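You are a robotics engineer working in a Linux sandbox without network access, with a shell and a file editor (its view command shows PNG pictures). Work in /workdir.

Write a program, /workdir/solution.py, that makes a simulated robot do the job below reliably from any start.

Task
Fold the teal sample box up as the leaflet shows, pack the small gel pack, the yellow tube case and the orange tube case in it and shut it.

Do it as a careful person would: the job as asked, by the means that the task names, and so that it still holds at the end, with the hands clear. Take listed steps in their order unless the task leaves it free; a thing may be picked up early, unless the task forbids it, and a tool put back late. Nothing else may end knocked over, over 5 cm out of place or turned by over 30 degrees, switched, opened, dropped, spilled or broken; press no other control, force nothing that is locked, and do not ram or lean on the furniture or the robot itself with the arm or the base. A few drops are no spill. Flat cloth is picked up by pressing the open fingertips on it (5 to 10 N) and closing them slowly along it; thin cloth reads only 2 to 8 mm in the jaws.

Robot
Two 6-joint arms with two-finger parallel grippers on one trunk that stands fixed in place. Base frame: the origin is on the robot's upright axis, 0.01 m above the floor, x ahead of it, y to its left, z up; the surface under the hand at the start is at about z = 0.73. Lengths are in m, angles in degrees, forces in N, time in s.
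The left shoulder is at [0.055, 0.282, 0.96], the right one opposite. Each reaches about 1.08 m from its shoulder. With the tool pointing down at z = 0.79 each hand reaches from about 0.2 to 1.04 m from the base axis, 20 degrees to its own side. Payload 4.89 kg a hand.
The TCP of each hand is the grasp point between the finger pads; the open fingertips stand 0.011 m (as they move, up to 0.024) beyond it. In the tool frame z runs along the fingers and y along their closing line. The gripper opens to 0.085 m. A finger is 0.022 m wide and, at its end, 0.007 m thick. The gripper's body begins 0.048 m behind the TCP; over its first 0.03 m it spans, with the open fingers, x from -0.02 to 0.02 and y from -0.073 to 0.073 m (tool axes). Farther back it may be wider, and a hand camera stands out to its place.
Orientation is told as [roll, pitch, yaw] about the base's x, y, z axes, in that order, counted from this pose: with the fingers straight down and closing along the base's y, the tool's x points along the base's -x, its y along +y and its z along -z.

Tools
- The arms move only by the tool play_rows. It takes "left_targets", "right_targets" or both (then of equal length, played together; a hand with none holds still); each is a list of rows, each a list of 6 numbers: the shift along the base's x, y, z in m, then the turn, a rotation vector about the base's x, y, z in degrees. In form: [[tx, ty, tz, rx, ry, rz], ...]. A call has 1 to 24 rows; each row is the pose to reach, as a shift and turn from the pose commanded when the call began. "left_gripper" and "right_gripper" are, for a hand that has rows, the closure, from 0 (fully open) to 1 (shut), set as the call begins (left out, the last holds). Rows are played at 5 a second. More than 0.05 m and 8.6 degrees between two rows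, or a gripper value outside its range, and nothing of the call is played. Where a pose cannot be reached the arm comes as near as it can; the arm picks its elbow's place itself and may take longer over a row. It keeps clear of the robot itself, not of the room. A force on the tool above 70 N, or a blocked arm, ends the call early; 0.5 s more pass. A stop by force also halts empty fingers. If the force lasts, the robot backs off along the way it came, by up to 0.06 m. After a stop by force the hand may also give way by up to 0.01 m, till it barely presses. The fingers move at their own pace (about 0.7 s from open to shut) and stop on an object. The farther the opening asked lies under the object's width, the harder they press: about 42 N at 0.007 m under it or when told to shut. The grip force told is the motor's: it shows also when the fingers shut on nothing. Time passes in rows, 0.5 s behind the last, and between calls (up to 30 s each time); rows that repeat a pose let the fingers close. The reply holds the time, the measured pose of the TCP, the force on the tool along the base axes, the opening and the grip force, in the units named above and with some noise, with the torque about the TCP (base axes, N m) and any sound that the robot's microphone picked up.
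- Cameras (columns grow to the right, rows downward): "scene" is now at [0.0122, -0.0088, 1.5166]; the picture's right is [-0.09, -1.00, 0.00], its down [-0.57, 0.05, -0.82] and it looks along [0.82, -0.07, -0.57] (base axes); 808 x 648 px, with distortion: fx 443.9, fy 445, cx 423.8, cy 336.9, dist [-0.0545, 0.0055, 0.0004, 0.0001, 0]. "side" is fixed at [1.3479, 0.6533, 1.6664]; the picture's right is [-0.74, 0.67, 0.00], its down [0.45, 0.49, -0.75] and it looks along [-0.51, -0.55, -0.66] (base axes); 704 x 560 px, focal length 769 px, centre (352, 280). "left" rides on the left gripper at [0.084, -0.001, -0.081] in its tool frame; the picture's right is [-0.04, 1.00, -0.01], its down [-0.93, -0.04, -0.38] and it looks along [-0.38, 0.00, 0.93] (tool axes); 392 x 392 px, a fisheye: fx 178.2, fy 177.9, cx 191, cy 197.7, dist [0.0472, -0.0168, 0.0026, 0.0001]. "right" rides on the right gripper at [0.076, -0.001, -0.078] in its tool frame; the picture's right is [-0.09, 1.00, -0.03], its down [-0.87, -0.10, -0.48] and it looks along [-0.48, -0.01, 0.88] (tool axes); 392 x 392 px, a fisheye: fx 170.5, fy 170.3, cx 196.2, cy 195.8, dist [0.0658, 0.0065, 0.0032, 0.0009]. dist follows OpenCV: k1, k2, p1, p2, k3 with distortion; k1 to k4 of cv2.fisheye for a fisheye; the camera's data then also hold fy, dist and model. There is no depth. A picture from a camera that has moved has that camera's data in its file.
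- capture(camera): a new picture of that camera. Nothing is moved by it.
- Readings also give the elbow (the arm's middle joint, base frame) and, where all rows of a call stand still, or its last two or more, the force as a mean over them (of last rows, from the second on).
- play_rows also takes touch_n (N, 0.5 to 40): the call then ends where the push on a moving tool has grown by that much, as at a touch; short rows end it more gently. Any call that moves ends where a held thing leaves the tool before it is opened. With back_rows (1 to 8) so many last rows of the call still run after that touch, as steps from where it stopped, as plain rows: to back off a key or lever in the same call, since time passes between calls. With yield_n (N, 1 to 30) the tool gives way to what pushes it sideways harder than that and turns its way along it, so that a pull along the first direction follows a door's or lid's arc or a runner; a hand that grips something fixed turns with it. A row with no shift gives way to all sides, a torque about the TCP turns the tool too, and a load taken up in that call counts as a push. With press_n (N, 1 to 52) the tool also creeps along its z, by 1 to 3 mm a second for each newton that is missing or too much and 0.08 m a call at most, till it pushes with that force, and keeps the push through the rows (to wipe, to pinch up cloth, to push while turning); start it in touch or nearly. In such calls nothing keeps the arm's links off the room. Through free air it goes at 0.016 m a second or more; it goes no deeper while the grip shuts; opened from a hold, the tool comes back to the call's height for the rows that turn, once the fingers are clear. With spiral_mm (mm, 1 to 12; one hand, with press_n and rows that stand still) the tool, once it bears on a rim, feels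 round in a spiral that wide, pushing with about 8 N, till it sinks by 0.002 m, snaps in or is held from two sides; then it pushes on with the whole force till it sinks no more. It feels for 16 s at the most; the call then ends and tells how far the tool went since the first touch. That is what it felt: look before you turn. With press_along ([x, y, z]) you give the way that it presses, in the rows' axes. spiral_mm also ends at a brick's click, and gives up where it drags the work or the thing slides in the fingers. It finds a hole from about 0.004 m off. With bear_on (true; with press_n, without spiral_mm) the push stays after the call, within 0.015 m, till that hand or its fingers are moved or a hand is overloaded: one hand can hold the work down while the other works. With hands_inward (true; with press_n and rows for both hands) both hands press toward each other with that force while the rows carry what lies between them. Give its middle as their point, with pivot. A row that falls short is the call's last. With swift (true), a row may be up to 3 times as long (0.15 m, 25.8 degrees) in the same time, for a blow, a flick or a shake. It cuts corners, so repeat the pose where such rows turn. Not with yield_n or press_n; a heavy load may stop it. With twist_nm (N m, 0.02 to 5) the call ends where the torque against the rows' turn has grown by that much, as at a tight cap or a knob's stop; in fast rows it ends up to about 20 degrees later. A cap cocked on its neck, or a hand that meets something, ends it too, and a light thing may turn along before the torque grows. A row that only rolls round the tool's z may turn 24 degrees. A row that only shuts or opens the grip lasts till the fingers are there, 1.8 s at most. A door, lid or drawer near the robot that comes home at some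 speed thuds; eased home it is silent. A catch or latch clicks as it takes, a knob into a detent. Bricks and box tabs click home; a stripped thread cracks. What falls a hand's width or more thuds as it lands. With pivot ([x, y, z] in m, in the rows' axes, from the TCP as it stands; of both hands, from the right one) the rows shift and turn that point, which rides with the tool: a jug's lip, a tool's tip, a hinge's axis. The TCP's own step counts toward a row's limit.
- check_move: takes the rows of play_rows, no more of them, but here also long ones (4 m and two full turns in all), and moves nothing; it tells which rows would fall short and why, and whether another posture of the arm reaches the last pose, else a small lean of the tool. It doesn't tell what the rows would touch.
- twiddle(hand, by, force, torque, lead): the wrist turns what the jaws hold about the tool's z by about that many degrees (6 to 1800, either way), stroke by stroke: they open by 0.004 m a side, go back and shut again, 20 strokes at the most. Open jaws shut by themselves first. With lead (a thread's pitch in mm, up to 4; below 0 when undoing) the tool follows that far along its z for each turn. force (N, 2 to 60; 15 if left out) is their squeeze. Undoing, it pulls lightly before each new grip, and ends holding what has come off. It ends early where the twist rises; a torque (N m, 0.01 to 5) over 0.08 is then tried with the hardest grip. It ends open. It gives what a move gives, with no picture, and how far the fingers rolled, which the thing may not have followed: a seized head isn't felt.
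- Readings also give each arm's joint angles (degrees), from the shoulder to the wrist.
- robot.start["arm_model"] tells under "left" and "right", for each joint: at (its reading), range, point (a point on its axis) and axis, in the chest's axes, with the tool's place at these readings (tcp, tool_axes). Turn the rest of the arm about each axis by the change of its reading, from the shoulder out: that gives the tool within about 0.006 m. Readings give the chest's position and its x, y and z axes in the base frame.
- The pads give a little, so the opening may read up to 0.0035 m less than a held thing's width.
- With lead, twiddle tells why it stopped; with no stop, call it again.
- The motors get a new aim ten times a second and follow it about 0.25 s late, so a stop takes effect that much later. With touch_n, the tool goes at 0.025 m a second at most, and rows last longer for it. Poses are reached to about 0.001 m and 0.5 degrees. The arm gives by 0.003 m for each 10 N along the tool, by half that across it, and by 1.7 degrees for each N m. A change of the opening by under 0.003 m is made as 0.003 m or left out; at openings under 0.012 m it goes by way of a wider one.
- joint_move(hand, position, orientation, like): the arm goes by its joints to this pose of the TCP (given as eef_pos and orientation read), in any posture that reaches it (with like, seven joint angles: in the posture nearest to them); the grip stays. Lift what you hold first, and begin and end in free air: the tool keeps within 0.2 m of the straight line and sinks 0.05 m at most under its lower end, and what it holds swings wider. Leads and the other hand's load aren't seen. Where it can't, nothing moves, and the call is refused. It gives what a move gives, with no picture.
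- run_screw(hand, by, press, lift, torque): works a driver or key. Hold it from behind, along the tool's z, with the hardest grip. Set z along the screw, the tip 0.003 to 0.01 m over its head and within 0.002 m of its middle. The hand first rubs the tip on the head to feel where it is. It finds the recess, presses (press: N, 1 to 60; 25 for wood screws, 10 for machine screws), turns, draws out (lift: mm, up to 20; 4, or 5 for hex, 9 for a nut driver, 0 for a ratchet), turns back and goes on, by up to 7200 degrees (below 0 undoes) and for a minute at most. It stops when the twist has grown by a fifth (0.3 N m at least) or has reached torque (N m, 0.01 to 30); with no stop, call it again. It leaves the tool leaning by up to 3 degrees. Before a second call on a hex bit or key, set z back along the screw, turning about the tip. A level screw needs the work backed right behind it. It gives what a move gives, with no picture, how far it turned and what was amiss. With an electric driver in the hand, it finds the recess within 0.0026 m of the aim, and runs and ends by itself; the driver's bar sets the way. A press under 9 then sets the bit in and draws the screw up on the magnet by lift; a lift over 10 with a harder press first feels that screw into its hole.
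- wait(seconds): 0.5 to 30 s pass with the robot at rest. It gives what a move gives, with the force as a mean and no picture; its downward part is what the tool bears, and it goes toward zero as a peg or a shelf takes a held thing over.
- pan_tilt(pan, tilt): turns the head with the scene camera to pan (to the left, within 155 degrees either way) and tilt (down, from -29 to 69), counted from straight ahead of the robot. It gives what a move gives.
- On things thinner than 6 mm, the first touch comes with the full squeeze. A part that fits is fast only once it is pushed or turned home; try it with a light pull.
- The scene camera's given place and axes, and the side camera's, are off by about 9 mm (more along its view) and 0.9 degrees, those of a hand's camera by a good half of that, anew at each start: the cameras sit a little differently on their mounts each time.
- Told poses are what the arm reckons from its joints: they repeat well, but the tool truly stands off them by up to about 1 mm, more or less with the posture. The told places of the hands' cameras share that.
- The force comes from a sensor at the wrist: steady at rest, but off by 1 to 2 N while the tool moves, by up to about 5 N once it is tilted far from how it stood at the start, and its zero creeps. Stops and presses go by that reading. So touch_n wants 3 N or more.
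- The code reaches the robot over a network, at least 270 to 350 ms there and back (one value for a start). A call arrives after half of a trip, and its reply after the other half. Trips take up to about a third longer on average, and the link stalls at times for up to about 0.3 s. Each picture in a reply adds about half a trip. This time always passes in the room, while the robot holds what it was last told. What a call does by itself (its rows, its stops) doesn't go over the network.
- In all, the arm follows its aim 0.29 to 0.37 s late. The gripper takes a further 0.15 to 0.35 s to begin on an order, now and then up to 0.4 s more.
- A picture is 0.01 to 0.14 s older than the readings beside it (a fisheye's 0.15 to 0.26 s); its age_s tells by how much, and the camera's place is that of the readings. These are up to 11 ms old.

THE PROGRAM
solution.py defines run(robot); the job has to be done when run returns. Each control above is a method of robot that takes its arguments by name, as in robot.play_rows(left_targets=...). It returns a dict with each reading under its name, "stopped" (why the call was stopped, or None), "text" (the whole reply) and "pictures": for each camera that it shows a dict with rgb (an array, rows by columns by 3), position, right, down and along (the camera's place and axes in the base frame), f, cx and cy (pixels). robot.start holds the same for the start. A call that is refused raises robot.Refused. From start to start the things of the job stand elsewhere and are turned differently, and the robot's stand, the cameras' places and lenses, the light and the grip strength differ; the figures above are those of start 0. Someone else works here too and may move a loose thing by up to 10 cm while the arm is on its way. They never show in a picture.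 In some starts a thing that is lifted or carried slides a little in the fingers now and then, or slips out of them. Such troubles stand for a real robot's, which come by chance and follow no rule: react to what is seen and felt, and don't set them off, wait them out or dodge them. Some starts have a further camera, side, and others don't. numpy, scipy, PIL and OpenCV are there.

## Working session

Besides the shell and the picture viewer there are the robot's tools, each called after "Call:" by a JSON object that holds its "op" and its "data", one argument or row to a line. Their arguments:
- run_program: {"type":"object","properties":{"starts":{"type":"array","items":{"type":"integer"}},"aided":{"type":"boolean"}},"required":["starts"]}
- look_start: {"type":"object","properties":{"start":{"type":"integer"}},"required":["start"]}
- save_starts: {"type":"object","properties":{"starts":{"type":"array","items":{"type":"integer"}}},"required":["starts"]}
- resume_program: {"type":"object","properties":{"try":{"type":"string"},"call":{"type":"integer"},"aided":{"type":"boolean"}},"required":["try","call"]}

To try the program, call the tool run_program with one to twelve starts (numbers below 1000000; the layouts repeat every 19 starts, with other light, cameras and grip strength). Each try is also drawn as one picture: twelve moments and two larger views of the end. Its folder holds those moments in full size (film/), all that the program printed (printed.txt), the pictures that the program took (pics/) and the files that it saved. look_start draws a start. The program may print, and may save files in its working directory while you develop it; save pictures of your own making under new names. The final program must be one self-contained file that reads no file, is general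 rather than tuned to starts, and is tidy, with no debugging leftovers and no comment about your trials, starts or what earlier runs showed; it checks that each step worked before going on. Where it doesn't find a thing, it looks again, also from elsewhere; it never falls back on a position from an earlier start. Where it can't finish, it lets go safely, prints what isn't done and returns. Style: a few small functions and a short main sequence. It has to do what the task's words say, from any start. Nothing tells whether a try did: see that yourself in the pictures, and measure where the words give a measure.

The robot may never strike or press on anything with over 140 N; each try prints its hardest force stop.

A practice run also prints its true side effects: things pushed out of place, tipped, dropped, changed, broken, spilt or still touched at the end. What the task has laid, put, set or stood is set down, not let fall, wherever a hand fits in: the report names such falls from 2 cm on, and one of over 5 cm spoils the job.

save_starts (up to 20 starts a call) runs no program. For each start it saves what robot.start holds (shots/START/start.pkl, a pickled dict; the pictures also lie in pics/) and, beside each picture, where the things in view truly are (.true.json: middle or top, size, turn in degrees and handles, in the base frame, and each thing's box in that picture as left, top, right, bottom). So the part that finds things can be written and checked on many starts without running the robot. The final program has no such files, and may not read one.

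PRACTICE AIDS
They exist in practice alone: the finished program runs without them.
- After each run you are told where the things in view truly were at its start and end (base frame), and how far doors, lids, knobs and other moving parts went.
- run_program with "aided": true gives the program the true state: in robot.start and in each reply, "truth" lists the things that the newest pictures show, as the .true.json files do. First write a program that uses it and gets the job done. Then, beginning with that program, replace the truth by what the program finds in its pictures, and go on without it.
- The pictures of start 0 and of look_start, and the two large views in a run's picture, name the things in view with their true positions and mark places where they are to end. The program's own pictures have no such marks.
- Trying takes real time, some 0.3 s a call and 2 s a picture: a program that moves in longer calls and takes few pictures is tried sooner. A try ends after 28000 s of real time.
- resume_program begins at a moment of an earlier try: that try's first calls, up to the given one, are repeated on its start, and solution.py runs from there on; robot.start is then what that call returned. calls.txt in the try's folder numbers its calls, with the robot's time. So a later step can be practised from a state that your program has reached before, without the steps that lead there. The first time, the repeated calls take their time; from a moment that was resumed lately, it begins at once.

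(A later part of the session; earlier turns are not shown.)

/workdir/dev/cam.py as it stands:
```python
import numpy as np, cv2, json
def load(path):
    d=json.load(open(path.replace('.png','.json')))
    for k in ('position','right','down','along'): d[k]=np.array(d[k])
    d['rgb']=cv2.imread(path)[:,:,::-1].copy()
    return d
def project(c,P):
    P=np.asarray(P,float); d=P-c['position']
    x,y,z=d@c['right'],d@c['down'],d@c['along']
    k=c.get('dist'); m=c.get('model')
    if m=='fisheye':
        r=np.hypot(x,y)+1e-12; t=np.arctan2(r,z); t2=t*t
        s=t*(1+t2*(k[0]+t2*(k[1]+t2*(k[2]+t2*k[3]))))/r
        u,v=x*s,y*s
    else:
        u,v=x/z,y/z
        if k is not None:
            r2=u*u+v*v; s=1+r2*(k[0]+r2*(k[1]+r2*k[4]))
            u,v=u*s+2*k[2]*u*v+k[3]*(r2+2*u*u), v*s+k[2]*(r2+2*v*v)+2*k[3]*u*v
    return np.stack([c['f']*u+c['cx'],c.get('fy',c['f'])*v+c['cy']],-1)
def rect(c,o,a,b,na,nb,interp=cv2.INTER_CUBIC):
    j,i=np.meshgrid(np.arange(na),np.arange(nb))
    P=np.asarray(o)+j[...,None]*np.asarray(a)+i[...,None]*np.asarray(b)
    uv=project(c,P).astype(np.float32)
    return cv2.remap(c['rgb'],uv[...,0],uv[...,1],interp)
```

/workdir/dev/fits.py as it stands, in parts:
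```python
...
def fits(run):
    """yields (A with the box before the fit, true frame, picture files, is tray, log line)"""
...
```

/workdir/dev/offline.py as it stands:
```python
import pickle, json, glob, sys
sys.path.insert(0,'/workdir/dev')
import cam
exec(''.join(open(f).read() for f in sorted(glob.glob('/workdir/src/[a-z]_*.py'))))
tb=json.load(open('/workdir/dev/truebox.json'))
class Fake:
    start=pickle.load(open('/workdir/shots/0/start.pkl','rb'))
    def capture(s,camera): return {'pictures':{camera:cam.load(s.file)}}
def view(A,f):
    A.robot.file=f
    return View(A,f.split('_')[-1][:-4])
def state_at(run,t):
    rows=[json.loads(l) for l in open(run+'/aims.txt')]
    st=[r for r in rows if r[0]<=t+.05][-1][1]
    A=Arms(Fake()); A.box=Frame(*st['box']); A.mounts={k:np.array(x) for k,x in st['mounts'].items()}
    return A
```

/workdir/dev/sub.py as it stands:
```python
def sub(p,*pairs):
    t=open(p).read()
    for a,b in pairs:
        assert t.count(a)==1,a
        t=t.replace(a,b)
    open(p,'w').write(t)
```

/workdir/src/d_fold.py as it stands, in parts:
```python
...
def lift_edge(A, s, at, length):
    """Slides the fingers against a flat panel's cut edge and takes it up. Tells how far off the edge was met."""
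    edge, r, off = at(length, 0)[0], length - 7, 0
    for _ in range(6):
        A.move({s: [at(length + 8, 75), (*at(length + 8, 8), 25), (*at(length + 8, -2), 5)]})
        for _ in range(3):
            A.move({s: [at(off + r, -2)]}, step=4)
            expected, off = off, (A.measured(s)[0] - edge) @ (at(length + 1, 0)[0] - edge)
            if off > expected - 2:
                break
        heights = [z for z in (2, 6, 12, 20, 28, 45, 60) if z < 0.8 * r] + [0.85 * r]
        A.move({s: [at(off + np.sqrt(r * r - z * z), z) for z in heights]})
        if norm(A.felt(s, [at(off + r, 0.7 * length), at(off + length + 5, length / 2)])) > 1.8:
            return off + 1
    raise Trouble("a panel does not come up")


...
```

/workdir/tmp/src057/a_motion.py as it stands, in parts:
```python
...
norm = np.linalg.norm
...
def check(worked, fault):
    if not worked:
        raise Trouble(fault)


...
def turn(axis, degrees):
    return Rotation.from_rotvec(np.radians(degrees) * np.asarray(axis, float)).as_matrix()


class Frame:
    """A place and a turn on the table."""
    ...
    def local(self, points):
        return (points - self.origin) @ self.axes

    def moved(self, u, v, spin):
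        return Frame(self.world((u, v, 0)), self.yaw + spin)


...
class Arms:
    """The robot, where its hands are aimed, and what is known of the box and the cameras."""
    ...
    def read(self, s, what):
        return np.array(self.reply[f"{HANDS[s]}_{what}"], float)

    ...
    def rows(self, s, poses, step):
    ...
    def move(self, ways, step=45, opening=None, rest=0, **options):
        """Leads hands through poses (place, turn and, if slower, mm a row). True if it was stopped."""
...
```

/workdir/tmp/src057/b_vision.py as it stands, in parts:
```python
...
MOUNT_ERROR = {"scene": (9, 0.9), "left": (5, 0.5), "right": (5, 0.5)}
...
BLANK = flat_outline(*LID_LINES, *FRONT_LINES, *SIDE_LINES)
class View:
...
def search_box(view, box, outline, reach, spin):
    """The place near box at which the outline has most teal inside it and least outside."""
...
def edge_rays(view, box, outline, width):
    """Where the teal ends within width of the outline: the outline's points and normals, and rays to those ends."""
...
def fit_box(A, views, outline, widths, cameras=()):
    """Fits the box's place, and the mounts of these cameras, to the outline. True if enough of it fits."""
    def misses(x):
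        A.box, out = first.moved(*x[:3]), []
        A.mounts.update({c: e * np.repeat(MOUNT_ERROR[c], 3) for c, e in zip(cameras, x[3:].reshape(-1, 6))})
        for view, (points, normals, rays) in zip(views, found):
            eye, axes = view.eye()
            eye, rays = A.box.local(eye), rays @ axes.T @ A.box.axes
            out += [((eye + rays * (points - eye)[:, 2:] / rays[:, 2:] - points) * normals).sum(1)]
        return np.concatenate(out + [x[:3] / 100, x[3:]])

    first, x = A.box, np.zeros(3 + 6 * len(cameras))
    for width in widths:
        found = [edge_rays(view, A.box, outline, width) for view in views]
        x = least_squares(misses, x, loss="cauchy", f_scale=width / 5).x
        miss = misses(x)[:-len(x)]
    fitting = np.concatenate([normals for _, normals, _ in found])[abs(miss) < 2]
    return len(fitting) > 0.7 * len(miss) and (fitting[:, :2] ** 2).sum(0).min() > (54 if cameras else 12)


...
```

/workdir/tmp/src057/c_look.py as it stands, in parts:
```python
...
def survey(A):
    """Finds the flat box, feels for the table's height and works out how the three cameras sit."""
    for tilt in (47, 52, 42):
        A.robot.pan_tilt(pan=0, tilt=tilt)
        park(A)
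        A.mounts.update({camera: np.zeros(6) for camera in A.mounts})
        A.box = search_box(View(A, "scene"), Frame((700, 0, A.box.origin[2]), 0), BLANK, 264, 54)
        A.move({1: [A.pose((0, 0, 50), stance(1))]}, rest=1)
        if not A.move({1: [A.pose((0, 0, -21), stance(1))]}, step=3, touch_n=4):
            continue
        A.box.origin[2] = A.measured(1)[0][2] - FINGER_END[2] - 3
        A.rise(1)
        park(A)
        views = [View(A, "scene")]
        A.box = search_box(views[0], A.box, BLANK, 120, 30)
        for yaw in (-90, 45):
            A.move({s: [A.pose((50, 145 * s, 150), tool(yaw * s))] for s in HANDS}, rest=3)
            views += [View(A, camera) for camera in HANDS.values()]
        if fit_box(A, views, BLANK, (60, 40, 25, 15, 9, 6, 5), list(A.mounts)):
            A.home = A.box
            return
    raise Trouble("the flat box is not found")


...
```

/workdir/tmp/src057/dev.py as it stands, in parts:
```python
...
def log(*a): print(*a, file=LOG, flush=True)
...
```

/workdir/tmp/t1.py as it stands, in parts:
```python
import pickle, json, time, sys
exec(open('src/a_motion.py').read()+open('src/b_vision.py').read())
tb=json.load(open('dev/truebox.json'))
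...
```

View /workdir/runs/058_start75/film.png

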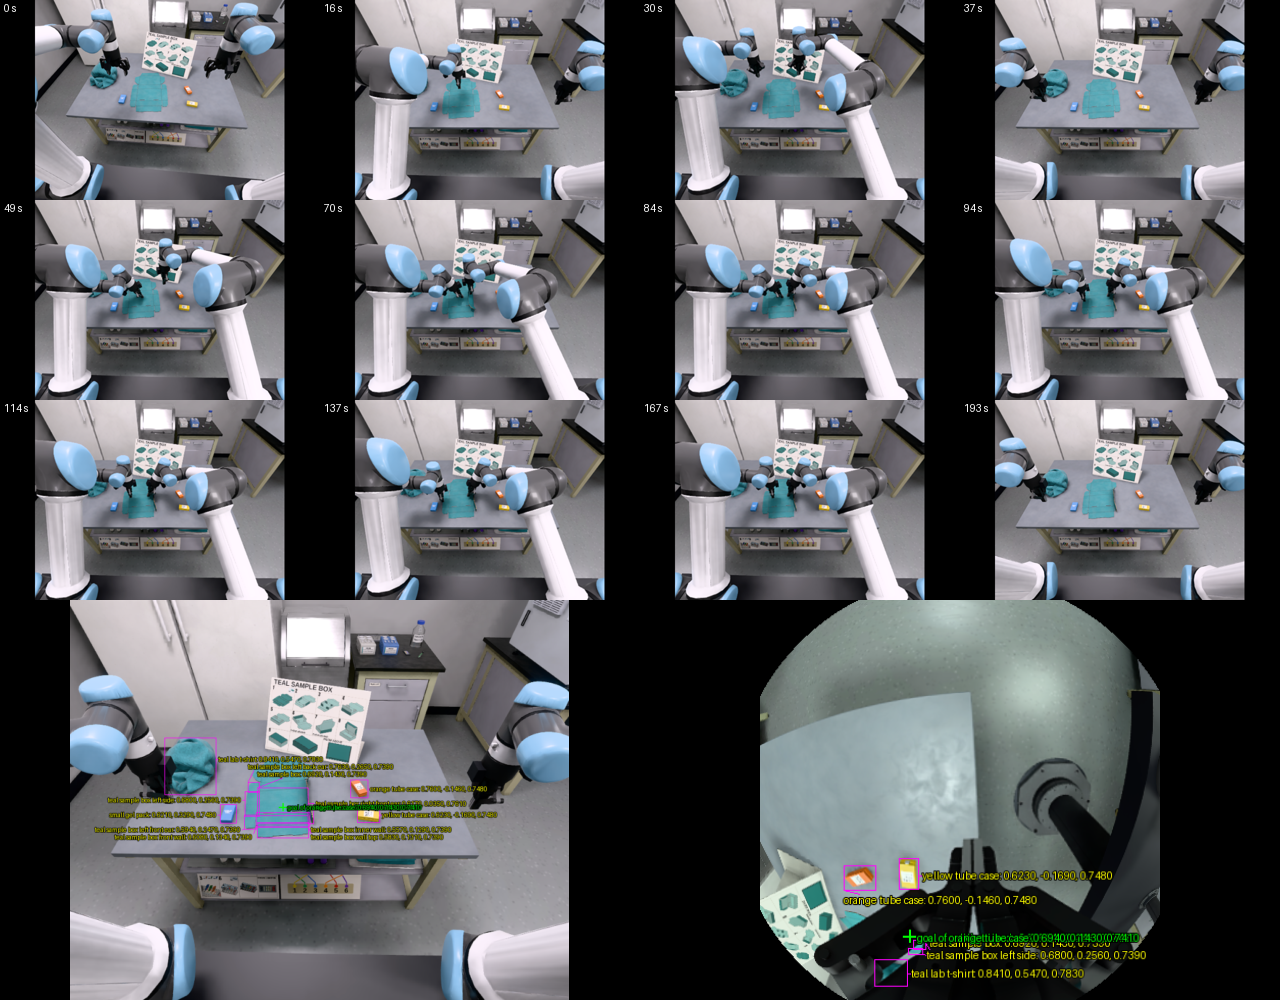

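```bash
cd /workdir; ls runs/058_start75/pics | head -30; cat runs/058_start75/pics/$(ls runs/058_start75/pics | grep json | head -1); cat tmp/t4.py; ls dev; grep -h "fit " runs/05[2-8]_*/log.txt | awk 'NF>25' | sed 's/.*moved//' | cut -c1-150 | tail -55
```

```text
000_left.json
000_left.png
000_right.json
000_right.png
000_scene.json
000_scene.png
000_side.json
000_side.png
003_scene.json
003_scene.png
010_scene.json
010_scene.png
012_left.json
012_left.png
013_right.json
013_right.png
017_left.json
017_left.png
018_right.json
018_right.png
021_scene.json
021_scene.png
022_scene.json
022_scene.png
023_scene.json
023_scene.png
028_scene.json
028_scene.png
029_left.json
029_left.png
{"position": [0.495, 0.2815, 1.1008], "right": [-0.0386, 0.9988, -0.03], "down": [0.9139, 0.0474, 0.4032], "along": [0.4041, -0.0119, -0.9146], "f": 188.9, "cx": 204.2, "cy": 207.8, "fy": 188.6, "dist": [0.0722, -0.013, 0.0027, 0.0009], "model": "fisheye", "age_s": 0.259}exec(open('/workdir/dev/offline.py').read())
# saved starts: all three cameras against the truth
import os
for k in sorted(map(int,os.listdir('shots'))):
    out=[]; TT={}
    for c in ('side','scene','left','right'):
        f='shots/%d/pics/000_%s.true.json'%(k,c)
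        if os.path.exists(f):
            T=json.load(open(f)); T=T if isinstance(T,list) else T.get('things',T); TT[c]={t['name']:t for t in T}
    b=1000*np.array([T['teal sample box'] for T in TT.values() if 'teal sample box' in T][0]['centre'])
    for c in ('scene','left','right'):
        A=Arms(Fake()); v=view(A,'shots/%d/pics/000_%s.png'%(k,c)); T=TT[c]
        for n in THINGS:
            if c!='scene' and (c=='left')!=('gel' in n): continue
            s=[q for q in spot(v,n,b-1.5*Z,480) if abs(q.frame.origin[0]-b[0])<255]
            if n not in T:
                if s: out+=['%s %s hidden(%d)'%(c,n[:3],len(s))]
                continue
            e=[norm(q.frame.origin[:2]-1000*np.array(T[n]['centre'][:2])) for q in s]
            if not s or e[0]>45 or len(s)>1: out+=['%s %s %s'%(c,n[:3],['%.0f:%.0fx%.0f'%(x,q.length,q.width) for x,q in zip(e,s)])]
    if out: print(k,*out,sep=' | ')
cam.py
closeups.py
devlog.py
dry.py
fits.py
ik.py
lib0.py
lib1.py
margins.py
motion.py
offline.py
run.py
state.py
steps.py
sub.py
truebox.json
view.py
 (23.7 1.0 1.2) ERR (-0.2 -0.1 -0.4 0.2) (-3.7 -10.7 -25.3 -0.2 -0.4 0.5) (6.0 10.4 6.1 -0.3 -0.3 0.1) (0.6 -4.3 0.3 0.4 0.3 -0.4)
 (5.5 -3.3 -1.2) ERR (-0.1 0.6 -0.1 0.0) (-7.0 -6.2 1.3 0.1 0.4 -0.6) (1.5 2.5 -7.7 0.1 -0.1 0.8) (2.4 2.9 5.1 0.3 -0.7 -0.0)
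 (14.9 0.1 -3.1) ERR (0.4 -0.1 0.4 -0.2) (5.2 -4.2 -2.3 0.4 0.1 1.1) (8.5 0.7 0.3 -0.2 -0.6 0.4) (-1.0 -7.7 3.7 -0.3 -0.1 0.6)
 (-12.1 -5.4 0.2) ERR (0.8 -0.2 0.1 0.1) (2.3 0.8 1.0 -0.3 -0.2 -0.0) (3.8 -0.9 -3.0 -0.2 -0.0 -0.3) (-3.8 4.1 -4.0 -0.2 0.1 -0.2)
 (-7.1 3.4 -1.8) ERR (-0.4 0.1 -0.2 0.0) (-3.3 -2.7 -7.7 -0.4 0.1 -0.3) (-2.7 -0.0 3.8 0.3 0.7 -0.2) (2.4 1.5 6.6 0.2 -0.6 -0.6)
 (14.6 -17.7 -2.5) ERR (0.6 0.8 0.0 -0.2) (-0.2 -19.4 2.7 -0.7 0.9 0.3) (1.7 -0.4 6.0 0.0 0.1 0.5) (3.0 -0.2 3.2 -0.1 0.2 -0.2)
 (14.0 5.0 -1.0) ERR (0.5 0.1 -0.4 0.1) (3.7 -13.8 17.6 -0.1 -0.4 -0.8) (3.7 -6.4 1.5 0.0 0.1 0.2) (1.7 -3.9 -8.2 -0.4 0.0 -0.0)
 (-12.3 5.6 3.4) ERR (0.1 -0.3 0.0 -0.2) (2.0 -1.0 -6.2 -0.5 -0.7 0.3) (1.8 0.2 -1.3 -0.1 -0.2 -0.2) (3.1 -2.3 6.2 -0.0 0.0 0.3)
 (-23.6 6.8 0.0) ERR (-0.0 -0.4 -0.1 0.1) (-0.4 1.1 -0.7 -1.1 -0.3 0.3) (6.8 5.5 -5.2 0.1 0.0 0.2) (-0.6 1.5 -0.8 0.1 -0.2 -0.6)
 (16.5 14.7 2.0) ERR (-0.7 -0.4 -0.4 -0.1) (1.1 -13.5 -13.6 -0.6 -0.7 0.3) (-2.3 1.8 12.5 0.8 0.2 0.5) (-3.3 2.4 -2.1 0.3 -0.2 -0.4)
 (-10.6 -23.6 1.6) ERR (0.9 0.0 -0.3 0.0) (-2.2 -14.7 -0.2 -1.1 1.3 -0.7) (3.9 -1.2 2.6 0.1 0.2 -0.1) (-4.5 6.5 -2.4 -0.3 0.1 -0.4)
 (1.0 0.6 -0.4) ERR (-0.2 -0.0 -0.6 0.1) (13.3 -6.4 -12.5 -0.3 -0.5 -0.3) (7.8 -1.7 -3.8 0.2 -0.4 0.6) (-1.9 2.4 5.6 -0.6 0.0 0.0)
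 (5.8 -7.6 0.8) ERR (0.8 0.8 -0.5 -0.3) (-14.2 -2.6 -6.9 0.3 0.9 0.6) (4.4 -1.5 -11.9 -0.2 -1.1 0.0) (-4.7 1.7 2.4 -0.0 0.1 -0.3)
 (-30.3 1.6 -1.4) ERR (-0.1 0.6 0.6 -0.2) (-3.6 -1.6 -5.8 -1.2 0.2 -0.4) (8.1 0.8 -2.3 -0.2 -0.2 -0.2) (1.5 1.0 -4.3 0.0 0.0 -0.1)
 (8.1 -8.3 0.9) ERR (-0.5 0.7 -1.4 -0.2) (-1.9 -7.5 5.6 -0.0 0.2 0.4) (-0.4 2.5 6.8 -0.6 -0.2 -0.3) (-1.1 -0.8 4.3 0.2 0.1 -0.5)
 (-33.0 -11.5 -2.9) ERR (0.6 0.2 -0.2 0.0) (-1.9 -6.9 -24.3 -1.4 1.0 -0.8) (0.9 -2.2 -1.1 -0.3 0.7 -0.2) (-1.1 4.4 2.2 0.0 0.4 0.6)
 (15.2 3.8 0.4) ERR (0.7 -0.2 -0.3 0.1) (3.2 -12.9 -7.2 -0.2 0.1 -0.3) (5.3 2.6 7.3 -0.1 -0.5 0.7) (0.1 6.1 -4.1 0.1 0.0 -0.1)
 (20.0 14.0 0.2) ERR (0.2 -0.0 -0.3 -0.0) (-3.4 -6.0 -9.8 0.4 -0.3 0.1) (-3.2 -0.9 -7.0 -0.2 -0.3 0.2) (5.0 -4.7 -9.1 -0.4 -0.2 -0.2)
 (-3.2 18.9 -1.7) ERR (-0.7 0.4 -1.1 0.1) (-5.5 -6.4 11.2 -0.9 -0.5 0.2) (4.3 0.6 1.1 0.0 0.3 0.1) (2.7 2.8 6.8 -0.5 0.2 -0.3)
 (-0.5 3.9 -2.3) ERR (0.0 -0.3 0.2 0.0) (-0.5 -5.2 -4.7 -0.4 -0.1 -0.1) (6.8 3.5 -3.8 0.1 0.3 0.0) (-0.3 -3.0 8.5 -0.5 1.0 -0.4)
 (-10.0 7.6 -1.1) ERR (0.3 0.2 -0.4 0.1) (-3.1 -2.3 -5.9 -0.7 -0.1 0.4) (-0.6 -4.4 0.8 0.2 0.3 -0.3) (-4.2 -2.7 6.1 0.1 0.3 -0.4)
 (0.2 1.6 3.2) ERR (-1.1 0.5 -0.5 -0.2) (4.6 -4.8 15.9 -0.2 -0.6 0.4) (6.0 6.5 4.5 -0.6 -0.3 0.3) (-2.9 -1.1 -4.9 -0.7 0.2 0.1)
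 (-3.3 18.9 -1.6) ERR (-0.8 0.4 -0.8 0.2) (-5.6 -6.4 11.0 -0.9 -0.5 0.2) (4.9 0.6 0.9 0.0 0.2 0.0) (2.6 3.2 6.7 -0.5 0.3 -0.3)
 (0.4 13.6 -2.9) ERR (-1.1 0.5 -0.6 -0.2) (4.0 -5.5 15.8 -0.2 -0.6 0.4) (6.4 6.1 4.5 -0.7 -0.3 0.3) (-2.6 -1.0 -4.8 -0.6 0.2 0.1)
 (26.6 1.7 3.4) ERR (1.3 -0.0 -0.6 -0.1) (8.7 -14.4 11.4 0.2 -0.6 -0.4) (7.3 1.3 -9.2 -0.7 -0.1 0.2) (5.8 0.8 1.0 -0.3 0.6 -0.2)
 (-18.1 -2.9 -2.2) ERR (-0.6 -0.0 -0.9 0.3) (3.9 -1.2 -9.4 -0.6 -0.2 0.5) (1.2 4.0 0.0 0.2 -0.7 -0.8) (-1.7 -0.3 -17.7 0.2 0.3 -0.7)
 (20.9 20.8 1.3) ERR (0.4 0.7 -0.1 -0.2) (-13.7 -8.7 -12.2 0.5 0.0 0.5) (5.1 -1.5 7.0 0.0 0.1 0.7) (2.4 -1.1 -0.3 -0.5 -0.1 -0.1)
 (-2.7 -11.4 -0.1) ERR (0.1 0.6 0.4 -0.0) (1.8 -6.7 4.4 -0.5 0.5 1.3) (6.1 5.9 0.6 -0.6 -0.7 -1.0) (-2.3 3.1 -11.6 -0.8 0.3 -0.1)
 (-10.3 13.8 2.3) ERR (-0.6 -0.1 -0.3 0.2) (-2.4 -7.1 -5.1 -1.0 -0.6 -0.1) (4.8 -1.6 0.4 -0.2 0.5 -0.1) (2.4 -2.8 -8.7 -0.1 0.4 -0.7)
 (16.8 -10.8 -1.7) ERR (0.6 0.0 0.0 0.1) (0.7 -3.8 -9.3 0.7 0.6 -0.2) (1.4 1.7 9.4 -0.0 -0.3 -0.1) (-3.0 -5.8 -5.0 -0.3 0.0 -0.5)
 (51.2 -16.4 0.4) ERR (0.1 0.3 -0.1 -0.0) (2.6 -17.3 4.1 0.9 0.8 0.4) (10.5 0.6 6.7 0.6 -0.4 -0.1) (1.5 -0.0 -4.7 0.4 0.6 0.6)
 (-42.8 7.2 1.6) ERR (-0.3 0.6 -0.2 -0.0) (4.3 -5.6 -1.3 -1.4 -1.0 -0.1) (7.3 5.6 -2.6 0.2 -0.2 0.0) (-1.0 5.0 3.1 0.2 0.3 0.1)
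 (-9.6 -5.6 -0.5) ERR (-0.3 -0.3 -0.7 0.0) (3.1 -8.8 6.9 -0.9 -0.1 0.4) (3.1 0.6 7.8 0.4 -0.7 0.8) (-3.0 -4.3 1.6 0.2 0.0 0.0)
 (31.4 -13.6 1.3) ERR (-0.0 -0.7 -0.3 0.2) (2.9 -7.7 0.5 0.9 -0.4 0.4) (2.2 2.2 3.1 -0.4 -0.5 -1.2) (3.5 -3.0 -8.7 0.1 0.3 0.0)
 (15.4 -15.8 -1.3) ERR (-0.9 0.0 0.4 -0.1) (4.3 -10.8 20.8 -0.1 0.5 -0.5) (-2.2 3.9 0.8 0.5 0.3 -0.3) (6.3 3.3 -12.8 0.4 0.2 -0.1)
 (9.2 -7.6 0.8) ERR (0.4 0.2 -0.3 -0.3) (7.7 -0.2 -6.4 0.1 0.2 0.2) (0.6 -1.0 6.2 0.2 -0.0 -0.3) (-2.7 3.9 3.6 0.3 -0.3 -0.1)
 (15.7 22.1 -2.9) ERR (0.1 -0.8 0.0 0.0) (-6.0 -10.0 -2.1 -0.2 -0.6 0.3) (6.4 1.3 -4.6 0.3 -0.1 -0.0) (-5.9 -1.0 0.7 -0.2 0.1 0.4)
 (18.3 -7.3 0.4) ERR (-0.0 0.3 -0.1 0.2) (1.4 -7.3 0.0 0.2 0.6 -0.3) (-5.0 3.1 4.5 -0.3 0.2 0.1) (-1.8 -1.5 -17.4 0.1 0.4 -0.0)
 (-24.7 -6.8 -0.4) ERR (-0.1 0.7 0.8 -0.5) (-11.5 -0.6 -4.3 -0.9 0.8 0.7) (2.5 2.7 -0.5 -0.2 -0.6 0.8) (-1.0 -2.8 5.8 0.1 0.2 -0.2)
 (-14.9 18.6 -1.7) ERR (-0.3 0.1 -0.5 0.1) (0.8 5.2 -15.9 -0.5 -0.8 -0.2) (-0.4 2.6 -7.1 0.1 0.1 0.0) (0.6 0.6 1.6 0.2 0.1 0.1)
 (24.1 9.0 -2.3) ERR (0.9 1.1 0.6 0.0) (1.4 -15.1 8.4 0.1 -0.3 0.0) (5.0 0.3 -2.5 0.4 0.1 -0.2) (-1.4 2.8 1.1 -0.5 0.1 0.2)
 (-10.5 7.9 -1.2) ERR (-0.3 0.2 -0.9 -0.0) (-4.4 -4.9 0.4 -0.6 0.1 0.0) (-1.4 -5.6 2.3 -0.5 -0.5 0.2) (-4.1 -0.5 -7.5 -0.5 0.8 0.3)
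 (-1.2 -13.6 -2.9) ERR (1.4 -0.0 0.1 -0.2) (6.1 -0.2 -13.4 -0.2 0.4 -0.2) (3.3 4.4 11.3 0.1 0.2 0.2) (4.4 -1.4 -4.9 -0.0 0.1 0.3)
 (-1.1 -13.4 -2.9) ERR (1.5 0.1 0.1 -0.2) (5.6 -1.8 -13.8 -0.3 0.4 -0.3) (3.7 3.8 11.1 0.0 0.1 0.2) (4.3 -1.1 -4.8 0.0 0.1 0.3)
 (-10.4 -3.5 -2.0) ERR (0.1 0.1 -0.3 0.5) (9.0 -14.5 13.9 -0.9 -0.1 -0.1) (-4.5 0.7 -3.2 -0.5 -0.1 0.0) (-2.3 -4.1 -9.3 -0.3 0.8 -0.0)
 (-5.1 -1.4 -2.5) ERR (0.5 0.2 -0.1 -0.0) (-4.1 4.1 3.4 -0.2 0.0 1.1) (-3.3 4.5 9.5 -0.0 -0.6 0.5) (5.3 -3.4 -1.8 -0.2 0.2 -0.5)
 (-1.7 6.2 1.6) ERR (0.3 0.7 -0.1 0.1) (1.8 -5.1 9.8 -0.3 -0.6 0.3) (4.2 9.1 -11.6 -0.1 0.2 -0.1) (-1.2 4.0 -12.0 -1.0 0.2 -0.5)
 (-14.5 -9.9 -0.0) ERR (0.1 -0.4 0.3 0.0) (-4.3 -14.5 0.6 -1.2 0.8 -0.1) (-1.6 6.9 -2.8 -0.2 -0.2 0.5) (6.1 1.9 -1.0 -0.0 1.2 0.2)
 (5.6 19.5 2.1) ERR (-0.7 -0.5 0.4 0.0) (-4.2 -4.8 -12.6 -0.4 -0.6 -0.2) (1.0 4.4 7.5 0.4 -0.6 0.1) (-4.7 0.6 -1.2 0.2 0.3 -0.2)
 (12.3 15.9 -1.6) ERR (0.1 0.1 0.4 0.2) (-8.3 -9.3 0.3 0.0 -0.3 0.5) (0.9 1.6 -5.8 0.9 0.4 0.5) (5.0 -6.3 -12.2 -0.4 0.7 -0.5)
 (-26.0 -24.2 11.3) ERR (30.2 -17.7 -0.5 10.9) (146.5 -62.8 42.2 -1.8 -7.4 -9.1) (-16.4 4.8 11.2 -0.3 4.4 -10.1) (-79.6 18.6 72.4 10.7 14.4 -2.7)
```

```bash
cd /workdir && cat dev/offline.py dev/fits.py; cat runs/058_start75/pics/010_scene.json; echo; sed -n 1,12p runs/058_start75/aims.txt | python3 -c "
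import sys,json
for l in sys.stdin:
    t,d=json.loads(l); print(t,[round(x) for x in d['box'][0]],round(d['box'][1],1))"; python3 -c "
from PIL import Image
im=Image.new('RGB',(808+784,784))
d='runs/058_start75/pics/'
im.paste(Image.open(d+'010_scene.png'),(0,0))
for i,n in enumerate(['012_left','013_right','017_left','018_right']): im.paste(Image.open(d+n+'.png'),(808+392*(i%2),392*(i//2)))
im.save('tmp/o.png')"
```

```text
import pickle, json, glob, sys
sys.path.insert(0,'/workdir/dev')
import cam
exec(''.join(open(f).read() for f in sorted(glob.glob('/workdir/src/[a-z]_*.py'))))
tb=json.load(open('/workdir/dev/truebox.json'))
class Fake:
    start=pickle.load(open('/workdir/shots/0/start.pkl','rb'))
    def capture(s,camera): return {'pictures':{camera:cam.load(s.file)}}
def view(A,f):
    A.robot.file=f
    return View(A,f.split('_')[-1][:-4])
def state_at(run,t):
    rows=[json.loads(l) for l in open(run+'/aims.txt')]
    st=[r for r in rows if r[0]<=t+.05][-1][1]
    A=Arms(Fake()); A.box=Frame(*st['box']); A.mounts={k:np.array(x) for k,x in st['mounts'].items()}
    return A
exec(open('/workdir/dev/offline.py').read())
import re
def fits(run):
    """yields (A with the box before the fit, true frame, picture files, is tray, log line)"""
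    fs=[f for f in sorted(glob.glob(run+'/pics/*.png')) if '/000_' not in f][1:]
    rows=[json.loads(l)[1] for l in open(run+'/aims.txt')]; i=0; tray=False; who=''
    for l in open(run+'/log.txt'):
        if l.startswith('      spot'): fs.pop(0)
        elif l.startswith('      fit'):
            n=len(re.findall(r'\d+\+\d+/',l)); files,fs=fs[:n],fs[n:]
            before,after=rows[i-1],rows[i]; i+=1
            if n==3 and 'ERR' in l:
                A=Arms(Fake()); A.box=Frame(*before['box']); A.mounts={k:np.array(x) for k,x in before['mounts'].items()}
                m,e=[[float(x) for x in re.search(k+r' \(([^)]*)\)',l)[1].split()] for k in ('moved','ERR')]
                F=A.box.moved(*m); T=Frame(F.origin,F.yaw-e[3]).moved(-e[0],-e[1],0)
                yield A,T,files,tray,who,e
        elif not l.startswith('      '):
            i+=1; who=l.split()[1]; tray|='lock_front' in l
{"position": [0.0023, 0.0, 1.4967], "right": [0.0008, -1.0, 0.0], "down": [-0.7325, -0.0006, -0.6807], "along": [0.6807, 0.0005, -0.7325], "f": 442.1, "cx": 406.5, "cy": 332.6, "fy": 442.5, "dist": [-0.0352, 0.0127, 0.0001, 0.0028, 0], "model": "radial", "age_s": 0.042}
4.8 [700, 0, 735] 0.0
10.2 [748, 156, 735] 6.0
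14.6 [748, 156, 735] 6.0
16.3 [748, 156, 737] 6.0
19.5 [748, 156, 737] 6.0
24.2 [748, 156, 737] 6.0
30.2 [748, 156, 737] 6.0
30.2 [725, 129, 737] 17.3
36.5 [725, 129, 737] 17.3
42.8 [725, 129, 737] 17.3
45.0 [725, 129, 737] 17.3
48.6 [725, 129, 737] 17.3
```

View /workdir/tmp/o.png

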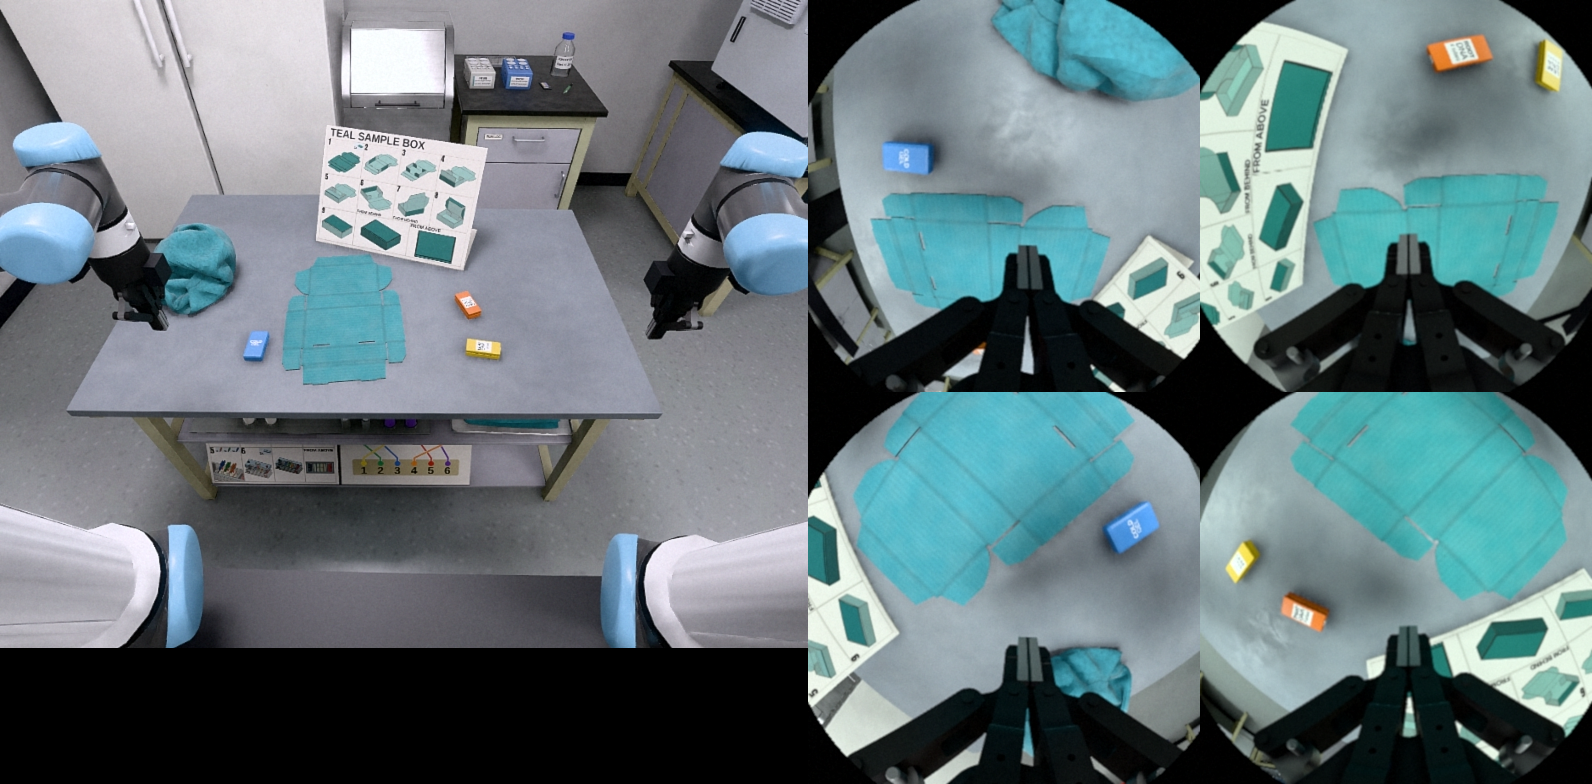

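```bash
cd /workdir && cat > dev/surveys.py <<'E'
"""surveys.py PATTERN N: replays the survey fit of logged runs, with N extra random errors of the head camera."""
exec(open('/workdir/dev/offline.py').read())
import re, time
rng=np.random.default_rng(1); out=[]
W=eval(re.search(r'fit_box\(A, views, BLANK, (\([^)]*\))',open('/workdir/src/c_look.py').read())[1])
for run in sorted(glob.glob('/workdir/runs/'+sys.argv[1])):
    fs=[f for f in sorted(glob.glob(run+'/pics/*.png')) if '/000_' not in f][1:6]
    L=open(run+'/log.txt').read().splitlines(); rows=[json.loads(l)[1] for l in open(run+'/aims.txt')]
    if len(L)<8 or 'fit' not in L[7] or 'ERR' not in L[7]: continue
    e=[float(x) for x in re.search(r'ERR \(([^)]*)\)',L[7])[1].split()]
    F=Frame(*rows[7]['box']); T=Frame(F.origin,F.yaw-e[3]).moved(-e[0],-e[1],0)
    for k in range(int(sys.argv[2])+1):
        A=Arms(Fake()); views=[view(A,f) for f in fs]
        if k:
            d=views[0].data; R=turn(rng.normal(0,0.9,3),1)
            for a in ('right','down','along'): d[a]=R@np.array(d[a])
            d['position']=np.array(d['position'])+rng.normal(0,.009,3)
        t=time.time()
        A.box=search_box(views[0],Frame(*rows[6]['box']),BLANK,120,30); g=T.local(A.box.origin)[:2]
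        ok=fit_box(A,views,BLANK,W,list(A.mounts))
        err=norm(T.local(A.box.origin)[:2]); m=max(abs(A.mounts[c]/np.repeat(MOUNT_ERROR[c],3)).max() for c in A.mounts)
        out+=[(ok,err,norm(g),m,time.time()-t)]
        if not ok or err>2: print(run[14:],k,ok,'guess',g.round(),'err %.1f yaw %.1f sig %.1f'%(err,A.box.yaw-T.yaw,m),flush=True)
o=np.array(out); print(len(o),'ok',o[:,0].sum(),'err median %.2f max %.1f'%(np.median(o[:,1]),o[:,1].max()),'guess max %.0f'%o[:,2].max(),'sig max %.1f'%o[:,3].max(),'time %.1f'%o[:,4].mean())
E
python3 - <<'E'
import sys; sys.path.insert(0,'dev')
from sub import sub
sub('src/b_vision.py',
("""    first, x = A.box, np.zeros(3 + 6 * len(cameras))
    for width in widths:
        found = [edge_rays(view, A.box, outline, width) for view in views]
        x = least_squares(misses, x, loss="cauchy", f_scale=width / 5).x
        miss = misses(x)[:-len(x)]
""","""    first, x = A.box, np.zeros(3 + 6 * len(cameras))
    seen = [search_box(view, first, outline, 120, 12) if cameras else first for view in views]
    for width in widths:
        found = [edge_rays(view, place, outline, width) for view, place in zip(views, seen)]
        x = least_squares(misses, x, loss="cauchy", f_scale=width / 5).x
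        miss = misses(x)[:-len(x)]
        seen = [A.box] * len(views)
"""))
sub('src/c_look.py',("(60, 40, 25, 15, 9, 6, 5)","(25, 15, 9, 6, 5)"))
E
(timeout 560 python3 dev/surveys.py '05[24]_*' 2 > tmp/s1.txt 2>&1 &) ; timeout 560 python3 dev/surveys.py '05[678]_*' 2; cat tmp/s1.txt
```

```text
87 ok 87.0 err median 0.61 max 1.5 guess max 89 sig max 4.1 time 1.5
66 ok 66.0 err median 0.61 max 1.2 guess max 76 sig max 5.5 time 1.6
```

```bash
cd /workdir && for d in runs/057_start64 runs/057_start67 runs/058_start68; do echo $d; python3 - $d <<'E'
import sys,re,numpy as np
L=open(sys.argv[1]+'/log.txt').read().splitlines()
keep=set()
for i,l in enumerate(L):
    if l.startswith('      felt') and 'lift_edge' in L[i-1] and np.linalg.norm(np.array(re.findall(r'-?[\d.]+',l),float))<1.8: keep|=set(range(i-4,i+6))
for i in sorted(keep): print(L[i][:120])
E
done
```

```text
runs/057_start64
 57.8 lift_edge L(-0 156 0) F(-1.9 -0.0 3.7) box(0 0 1) y0 t0 
 59.6 lift_edge L(-0 147 0) F(-1.3 13.7 3.4)  
 61.9 lift_edge L(-0 122 33) F(-0.1 0.6 -0.4) box(0 -2 1) y0 t0 
 65.0 lift_edge/felt L(-0 152 23) F(0.0 -0.2 0.2)  
      felt (0.31 -0.96 0.90)
 69.3 lift_edge L(1 156 -0) F(0.2 0.0 3.4)  
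 71.4 lift_edge L(-0 145 0) F(-3.5 11.9 3.7)  
 73.6 lift_edge L(0 125 38) F(-4.1 12.5 11.7) box(1 -3 1) y0 t0 LS57
 76.8 lift_edge/felt L(-0 149 23) F(-0.0 0.1 0.2)  LS28
      felt (3.56 -12.02 -11.20)
228.2 lift_edge L(-176 0 -0) F(-0.1 0.3 0.3) box(1 -1 1) y0 t0 
230.1 lift_edge L(-166 0 0) F(-15.2 1.1 5.6)  
232.7 lift_edge L(-118 0 77) F(-0.7 0.4 -0.6) box(1 0 1) y0 t0 LS81 RS82 LFE56 RFE58 WT6
235.9 lift_edge/felt L(-171 0 50) F(-0.3 0.2 -0.1)  
      felt (0.39 0.09 0.50)
240.1 lift_edge L(-176 0 0) F(-0.1 0.1 0.2)  
242.2 lift_edge L(-165 0 0) F(-19.0 3.0 6.3)  
244.8 lift_edge L(-117 1 76) F(-2.3 0.2 -1.2)  LS74 RS73 LFE72 RFE71 FW45 WT21 IW9
248.0 lift_edge/felt L(-170 0 49) F(-0.1 0.4 0.0)  FW20 WT8 IW1
      felt (2.07 0.35 1.10)
357.2 lift_edge R(179 -142 0) F(1.9 0.9 0.0)  
359.0 lift_edge R(180 -133 0) F(-0.5 -13.3 1.4)  
361.1 lift_edge R(179 -113 27) F(0.7 1.0 -0.4)  RW6
364.2 lift_edge/felt R(179 -138 20) F(1.3 1.3 -0.1) box(11 0 36) y0 t34 
      felt (0.35 0.70 0.20)
368.6 lift_edge R(179 -142 0) F(1.4 1.7 0.6)  
370.5 lift_edge R(179 -133 -0) F(-1.4 -14.3 1.7)  
372.5 lift_edge R(180 -114 28) F(1.2 -3.9 1.7)  RW64
375.8 lift_edge/felt R(179 -137 20) F(1.5 1.4 -0.1)  RW32
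      felt (0.01 4.73 -1.70)
424.2 lift_edge L(179 142 1) F(-1.5 -0.2 2.6)  
426.0 lift_edge L(178 136 2) F(-4.3 19.8 3.8)  
428.1 lift_edge L(178 115 26) F(-0.7 0.4 -0.3)  LW8
431.2 lift_edge/felt L(179 141 20) F(-0.7 -0.2 -0.2)  
      felt (-0.15 -0.65 0.20)
435.6 lift_edge L(178 142 1) F(-0.5 0.1 2.1)  
437.5 lift_edge L(178 136 1) F(-2.3 15.5 3.3)  
439.6 lift_edge L(179 118 28) F(-0.1 5.4 1.8)  LW62
442.7 lift_edge/felt L(178 140 20) F(-0.3 -0.2 -0.2)  LW32
      felt (-0.64 -5.09 -1.80)
runs/057_start67
244.1 lift_edge R(-175 -0 0) F(-0.4 -0.5 1.3)  
246.0 lift_edge R(-167 0 1) F(-19.8 -0.3 6.4)  
248.6 lift_edge R(-118 0 77) F(-0.5 -0.3 -0.6) box(1 0 2) y0 t0 WT5 IW-2
251.6 lift_edge/felt R(-171 -1 49) F(0.5 -0.2 0.0)  
      felt (1.12 0.20 0.70)
255.6 lift_edge R(-175 -0 0) F(0.0 0.1 0.3) box(1 1 2) y0 t0 
257.4 lift_edge R(-167 -0 0) F(-20.7 -3.6 6.7)  
260.0 lift_edge R(-119 0 76) F(-2.7 1.1 -0.2)  LS74 RS73 LFE70 RFE69 FW42 WT24 IW11
263.0 lift_edge/felt R(-171 -1 49) F(0.1 -0.1 0.2)  FW17 WT9 IW0
      felt (2.49 -1.33 0.40)
runs/058_start68
213.8 lift_edge L(-175 -0 0) F(-0.2 -0.4 0.8)  
215.6 lift_edge L(-168 -0 0) F(-21.8 1.7 8.4)  
218.4 lift_edge L(-118 -0 77) F(-0.7 -0.3 0.1) box(0 -1 1) y0 t0 LS86 RS86 WT7
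221.5 lift_edge/felt L(-172 -0 49) F(0.2 -0.5 0.2)  
      felt (0.57 -0.10 0.50)
225.7 lift_edge L(-175 -0 0) F(0.3 -0.3 1.0)  
227.5 lift_edge L(-166 0 0) F(-20.3 2.2 7.7)  
230.2 lift_edge L(-117 0 76) F(-2.3 0.2 -1.1)  LS75 RS75 LFE72 RFE72 FW44 WT22 IW9
233.6 lift_edge/felt L(-170 -0 50) F(0.2 0.1 0.1)  RFE70 FW19 WT9 IW1
      felt (2.38 -0.04 0.80)
344.0 lift_edge R(179 -142 0) F(-1.3 -0.4 0.9)  
345.9 lift_edge R(180 -133 1) F(-2.6 -18.4 4.5)  
348.9 lift_edge R(179 -112 26) F(-0.3 -1.3 0.6) box(10 2 35) y0 t34 RW8
352.1 lift_edge/felt R(179 -138 19) F(-0.3 -0.9 1.4)  
      felt (-0.20 0.25 0.90)
356.5 lift_edge R(180 -142 0) F(-1.1 -0.8 2.2)  
358.5 lift_edge R(180 -132 0) F(-2.1 -20.1 3.8)  
360.6 lift_edge R(179 -113 27) F(-0.1 -5.7 2.8)  RW65
363.7 lift_edge/felt R(179 -137 20) F(-1.3 0.0 1.2)  RW33
      felt (-1.09 5.15 -1.80)
```

```bash
cd /workdir && python3 - <<'E'
import sys; sys.path.insert(0,'dev')
from sub import sub
sub('src/b_vision.py',
("""    return len(fitting) > 0.7 * len(miss) and (fitting[:, :2] ** 2).sum(0).min() > (54 if cameras else 12)
""","""    enough = len(fitting) > 0.7 * len(miss) and (fitting[:, :2] ** 2).sum(0).min() > (54 if cameras else 12)
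    return enough and all(abs(x[3:]) < 7)
"""),
("to the outline. True if enough of it fits.","to the outline. True if the fit can be trusted."))
sub('src/d_fold.py',("""    for _ in range(6):
        A.move({s: [at(length + 8, 75)""","""    for _ in range(6):
        check(off > -20, "a panel's edge is not where it was seen")
        A.move({s: [at(length + 8, 75)"""))
E
python3 dev/surveys.py '058_*' 0; ./mk.sh
```

```text
8 ok 8.0 err median 0.47 max 1.5 guess max 57 sig max 2.4 time 0.6
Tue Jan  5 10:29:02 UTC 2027
```

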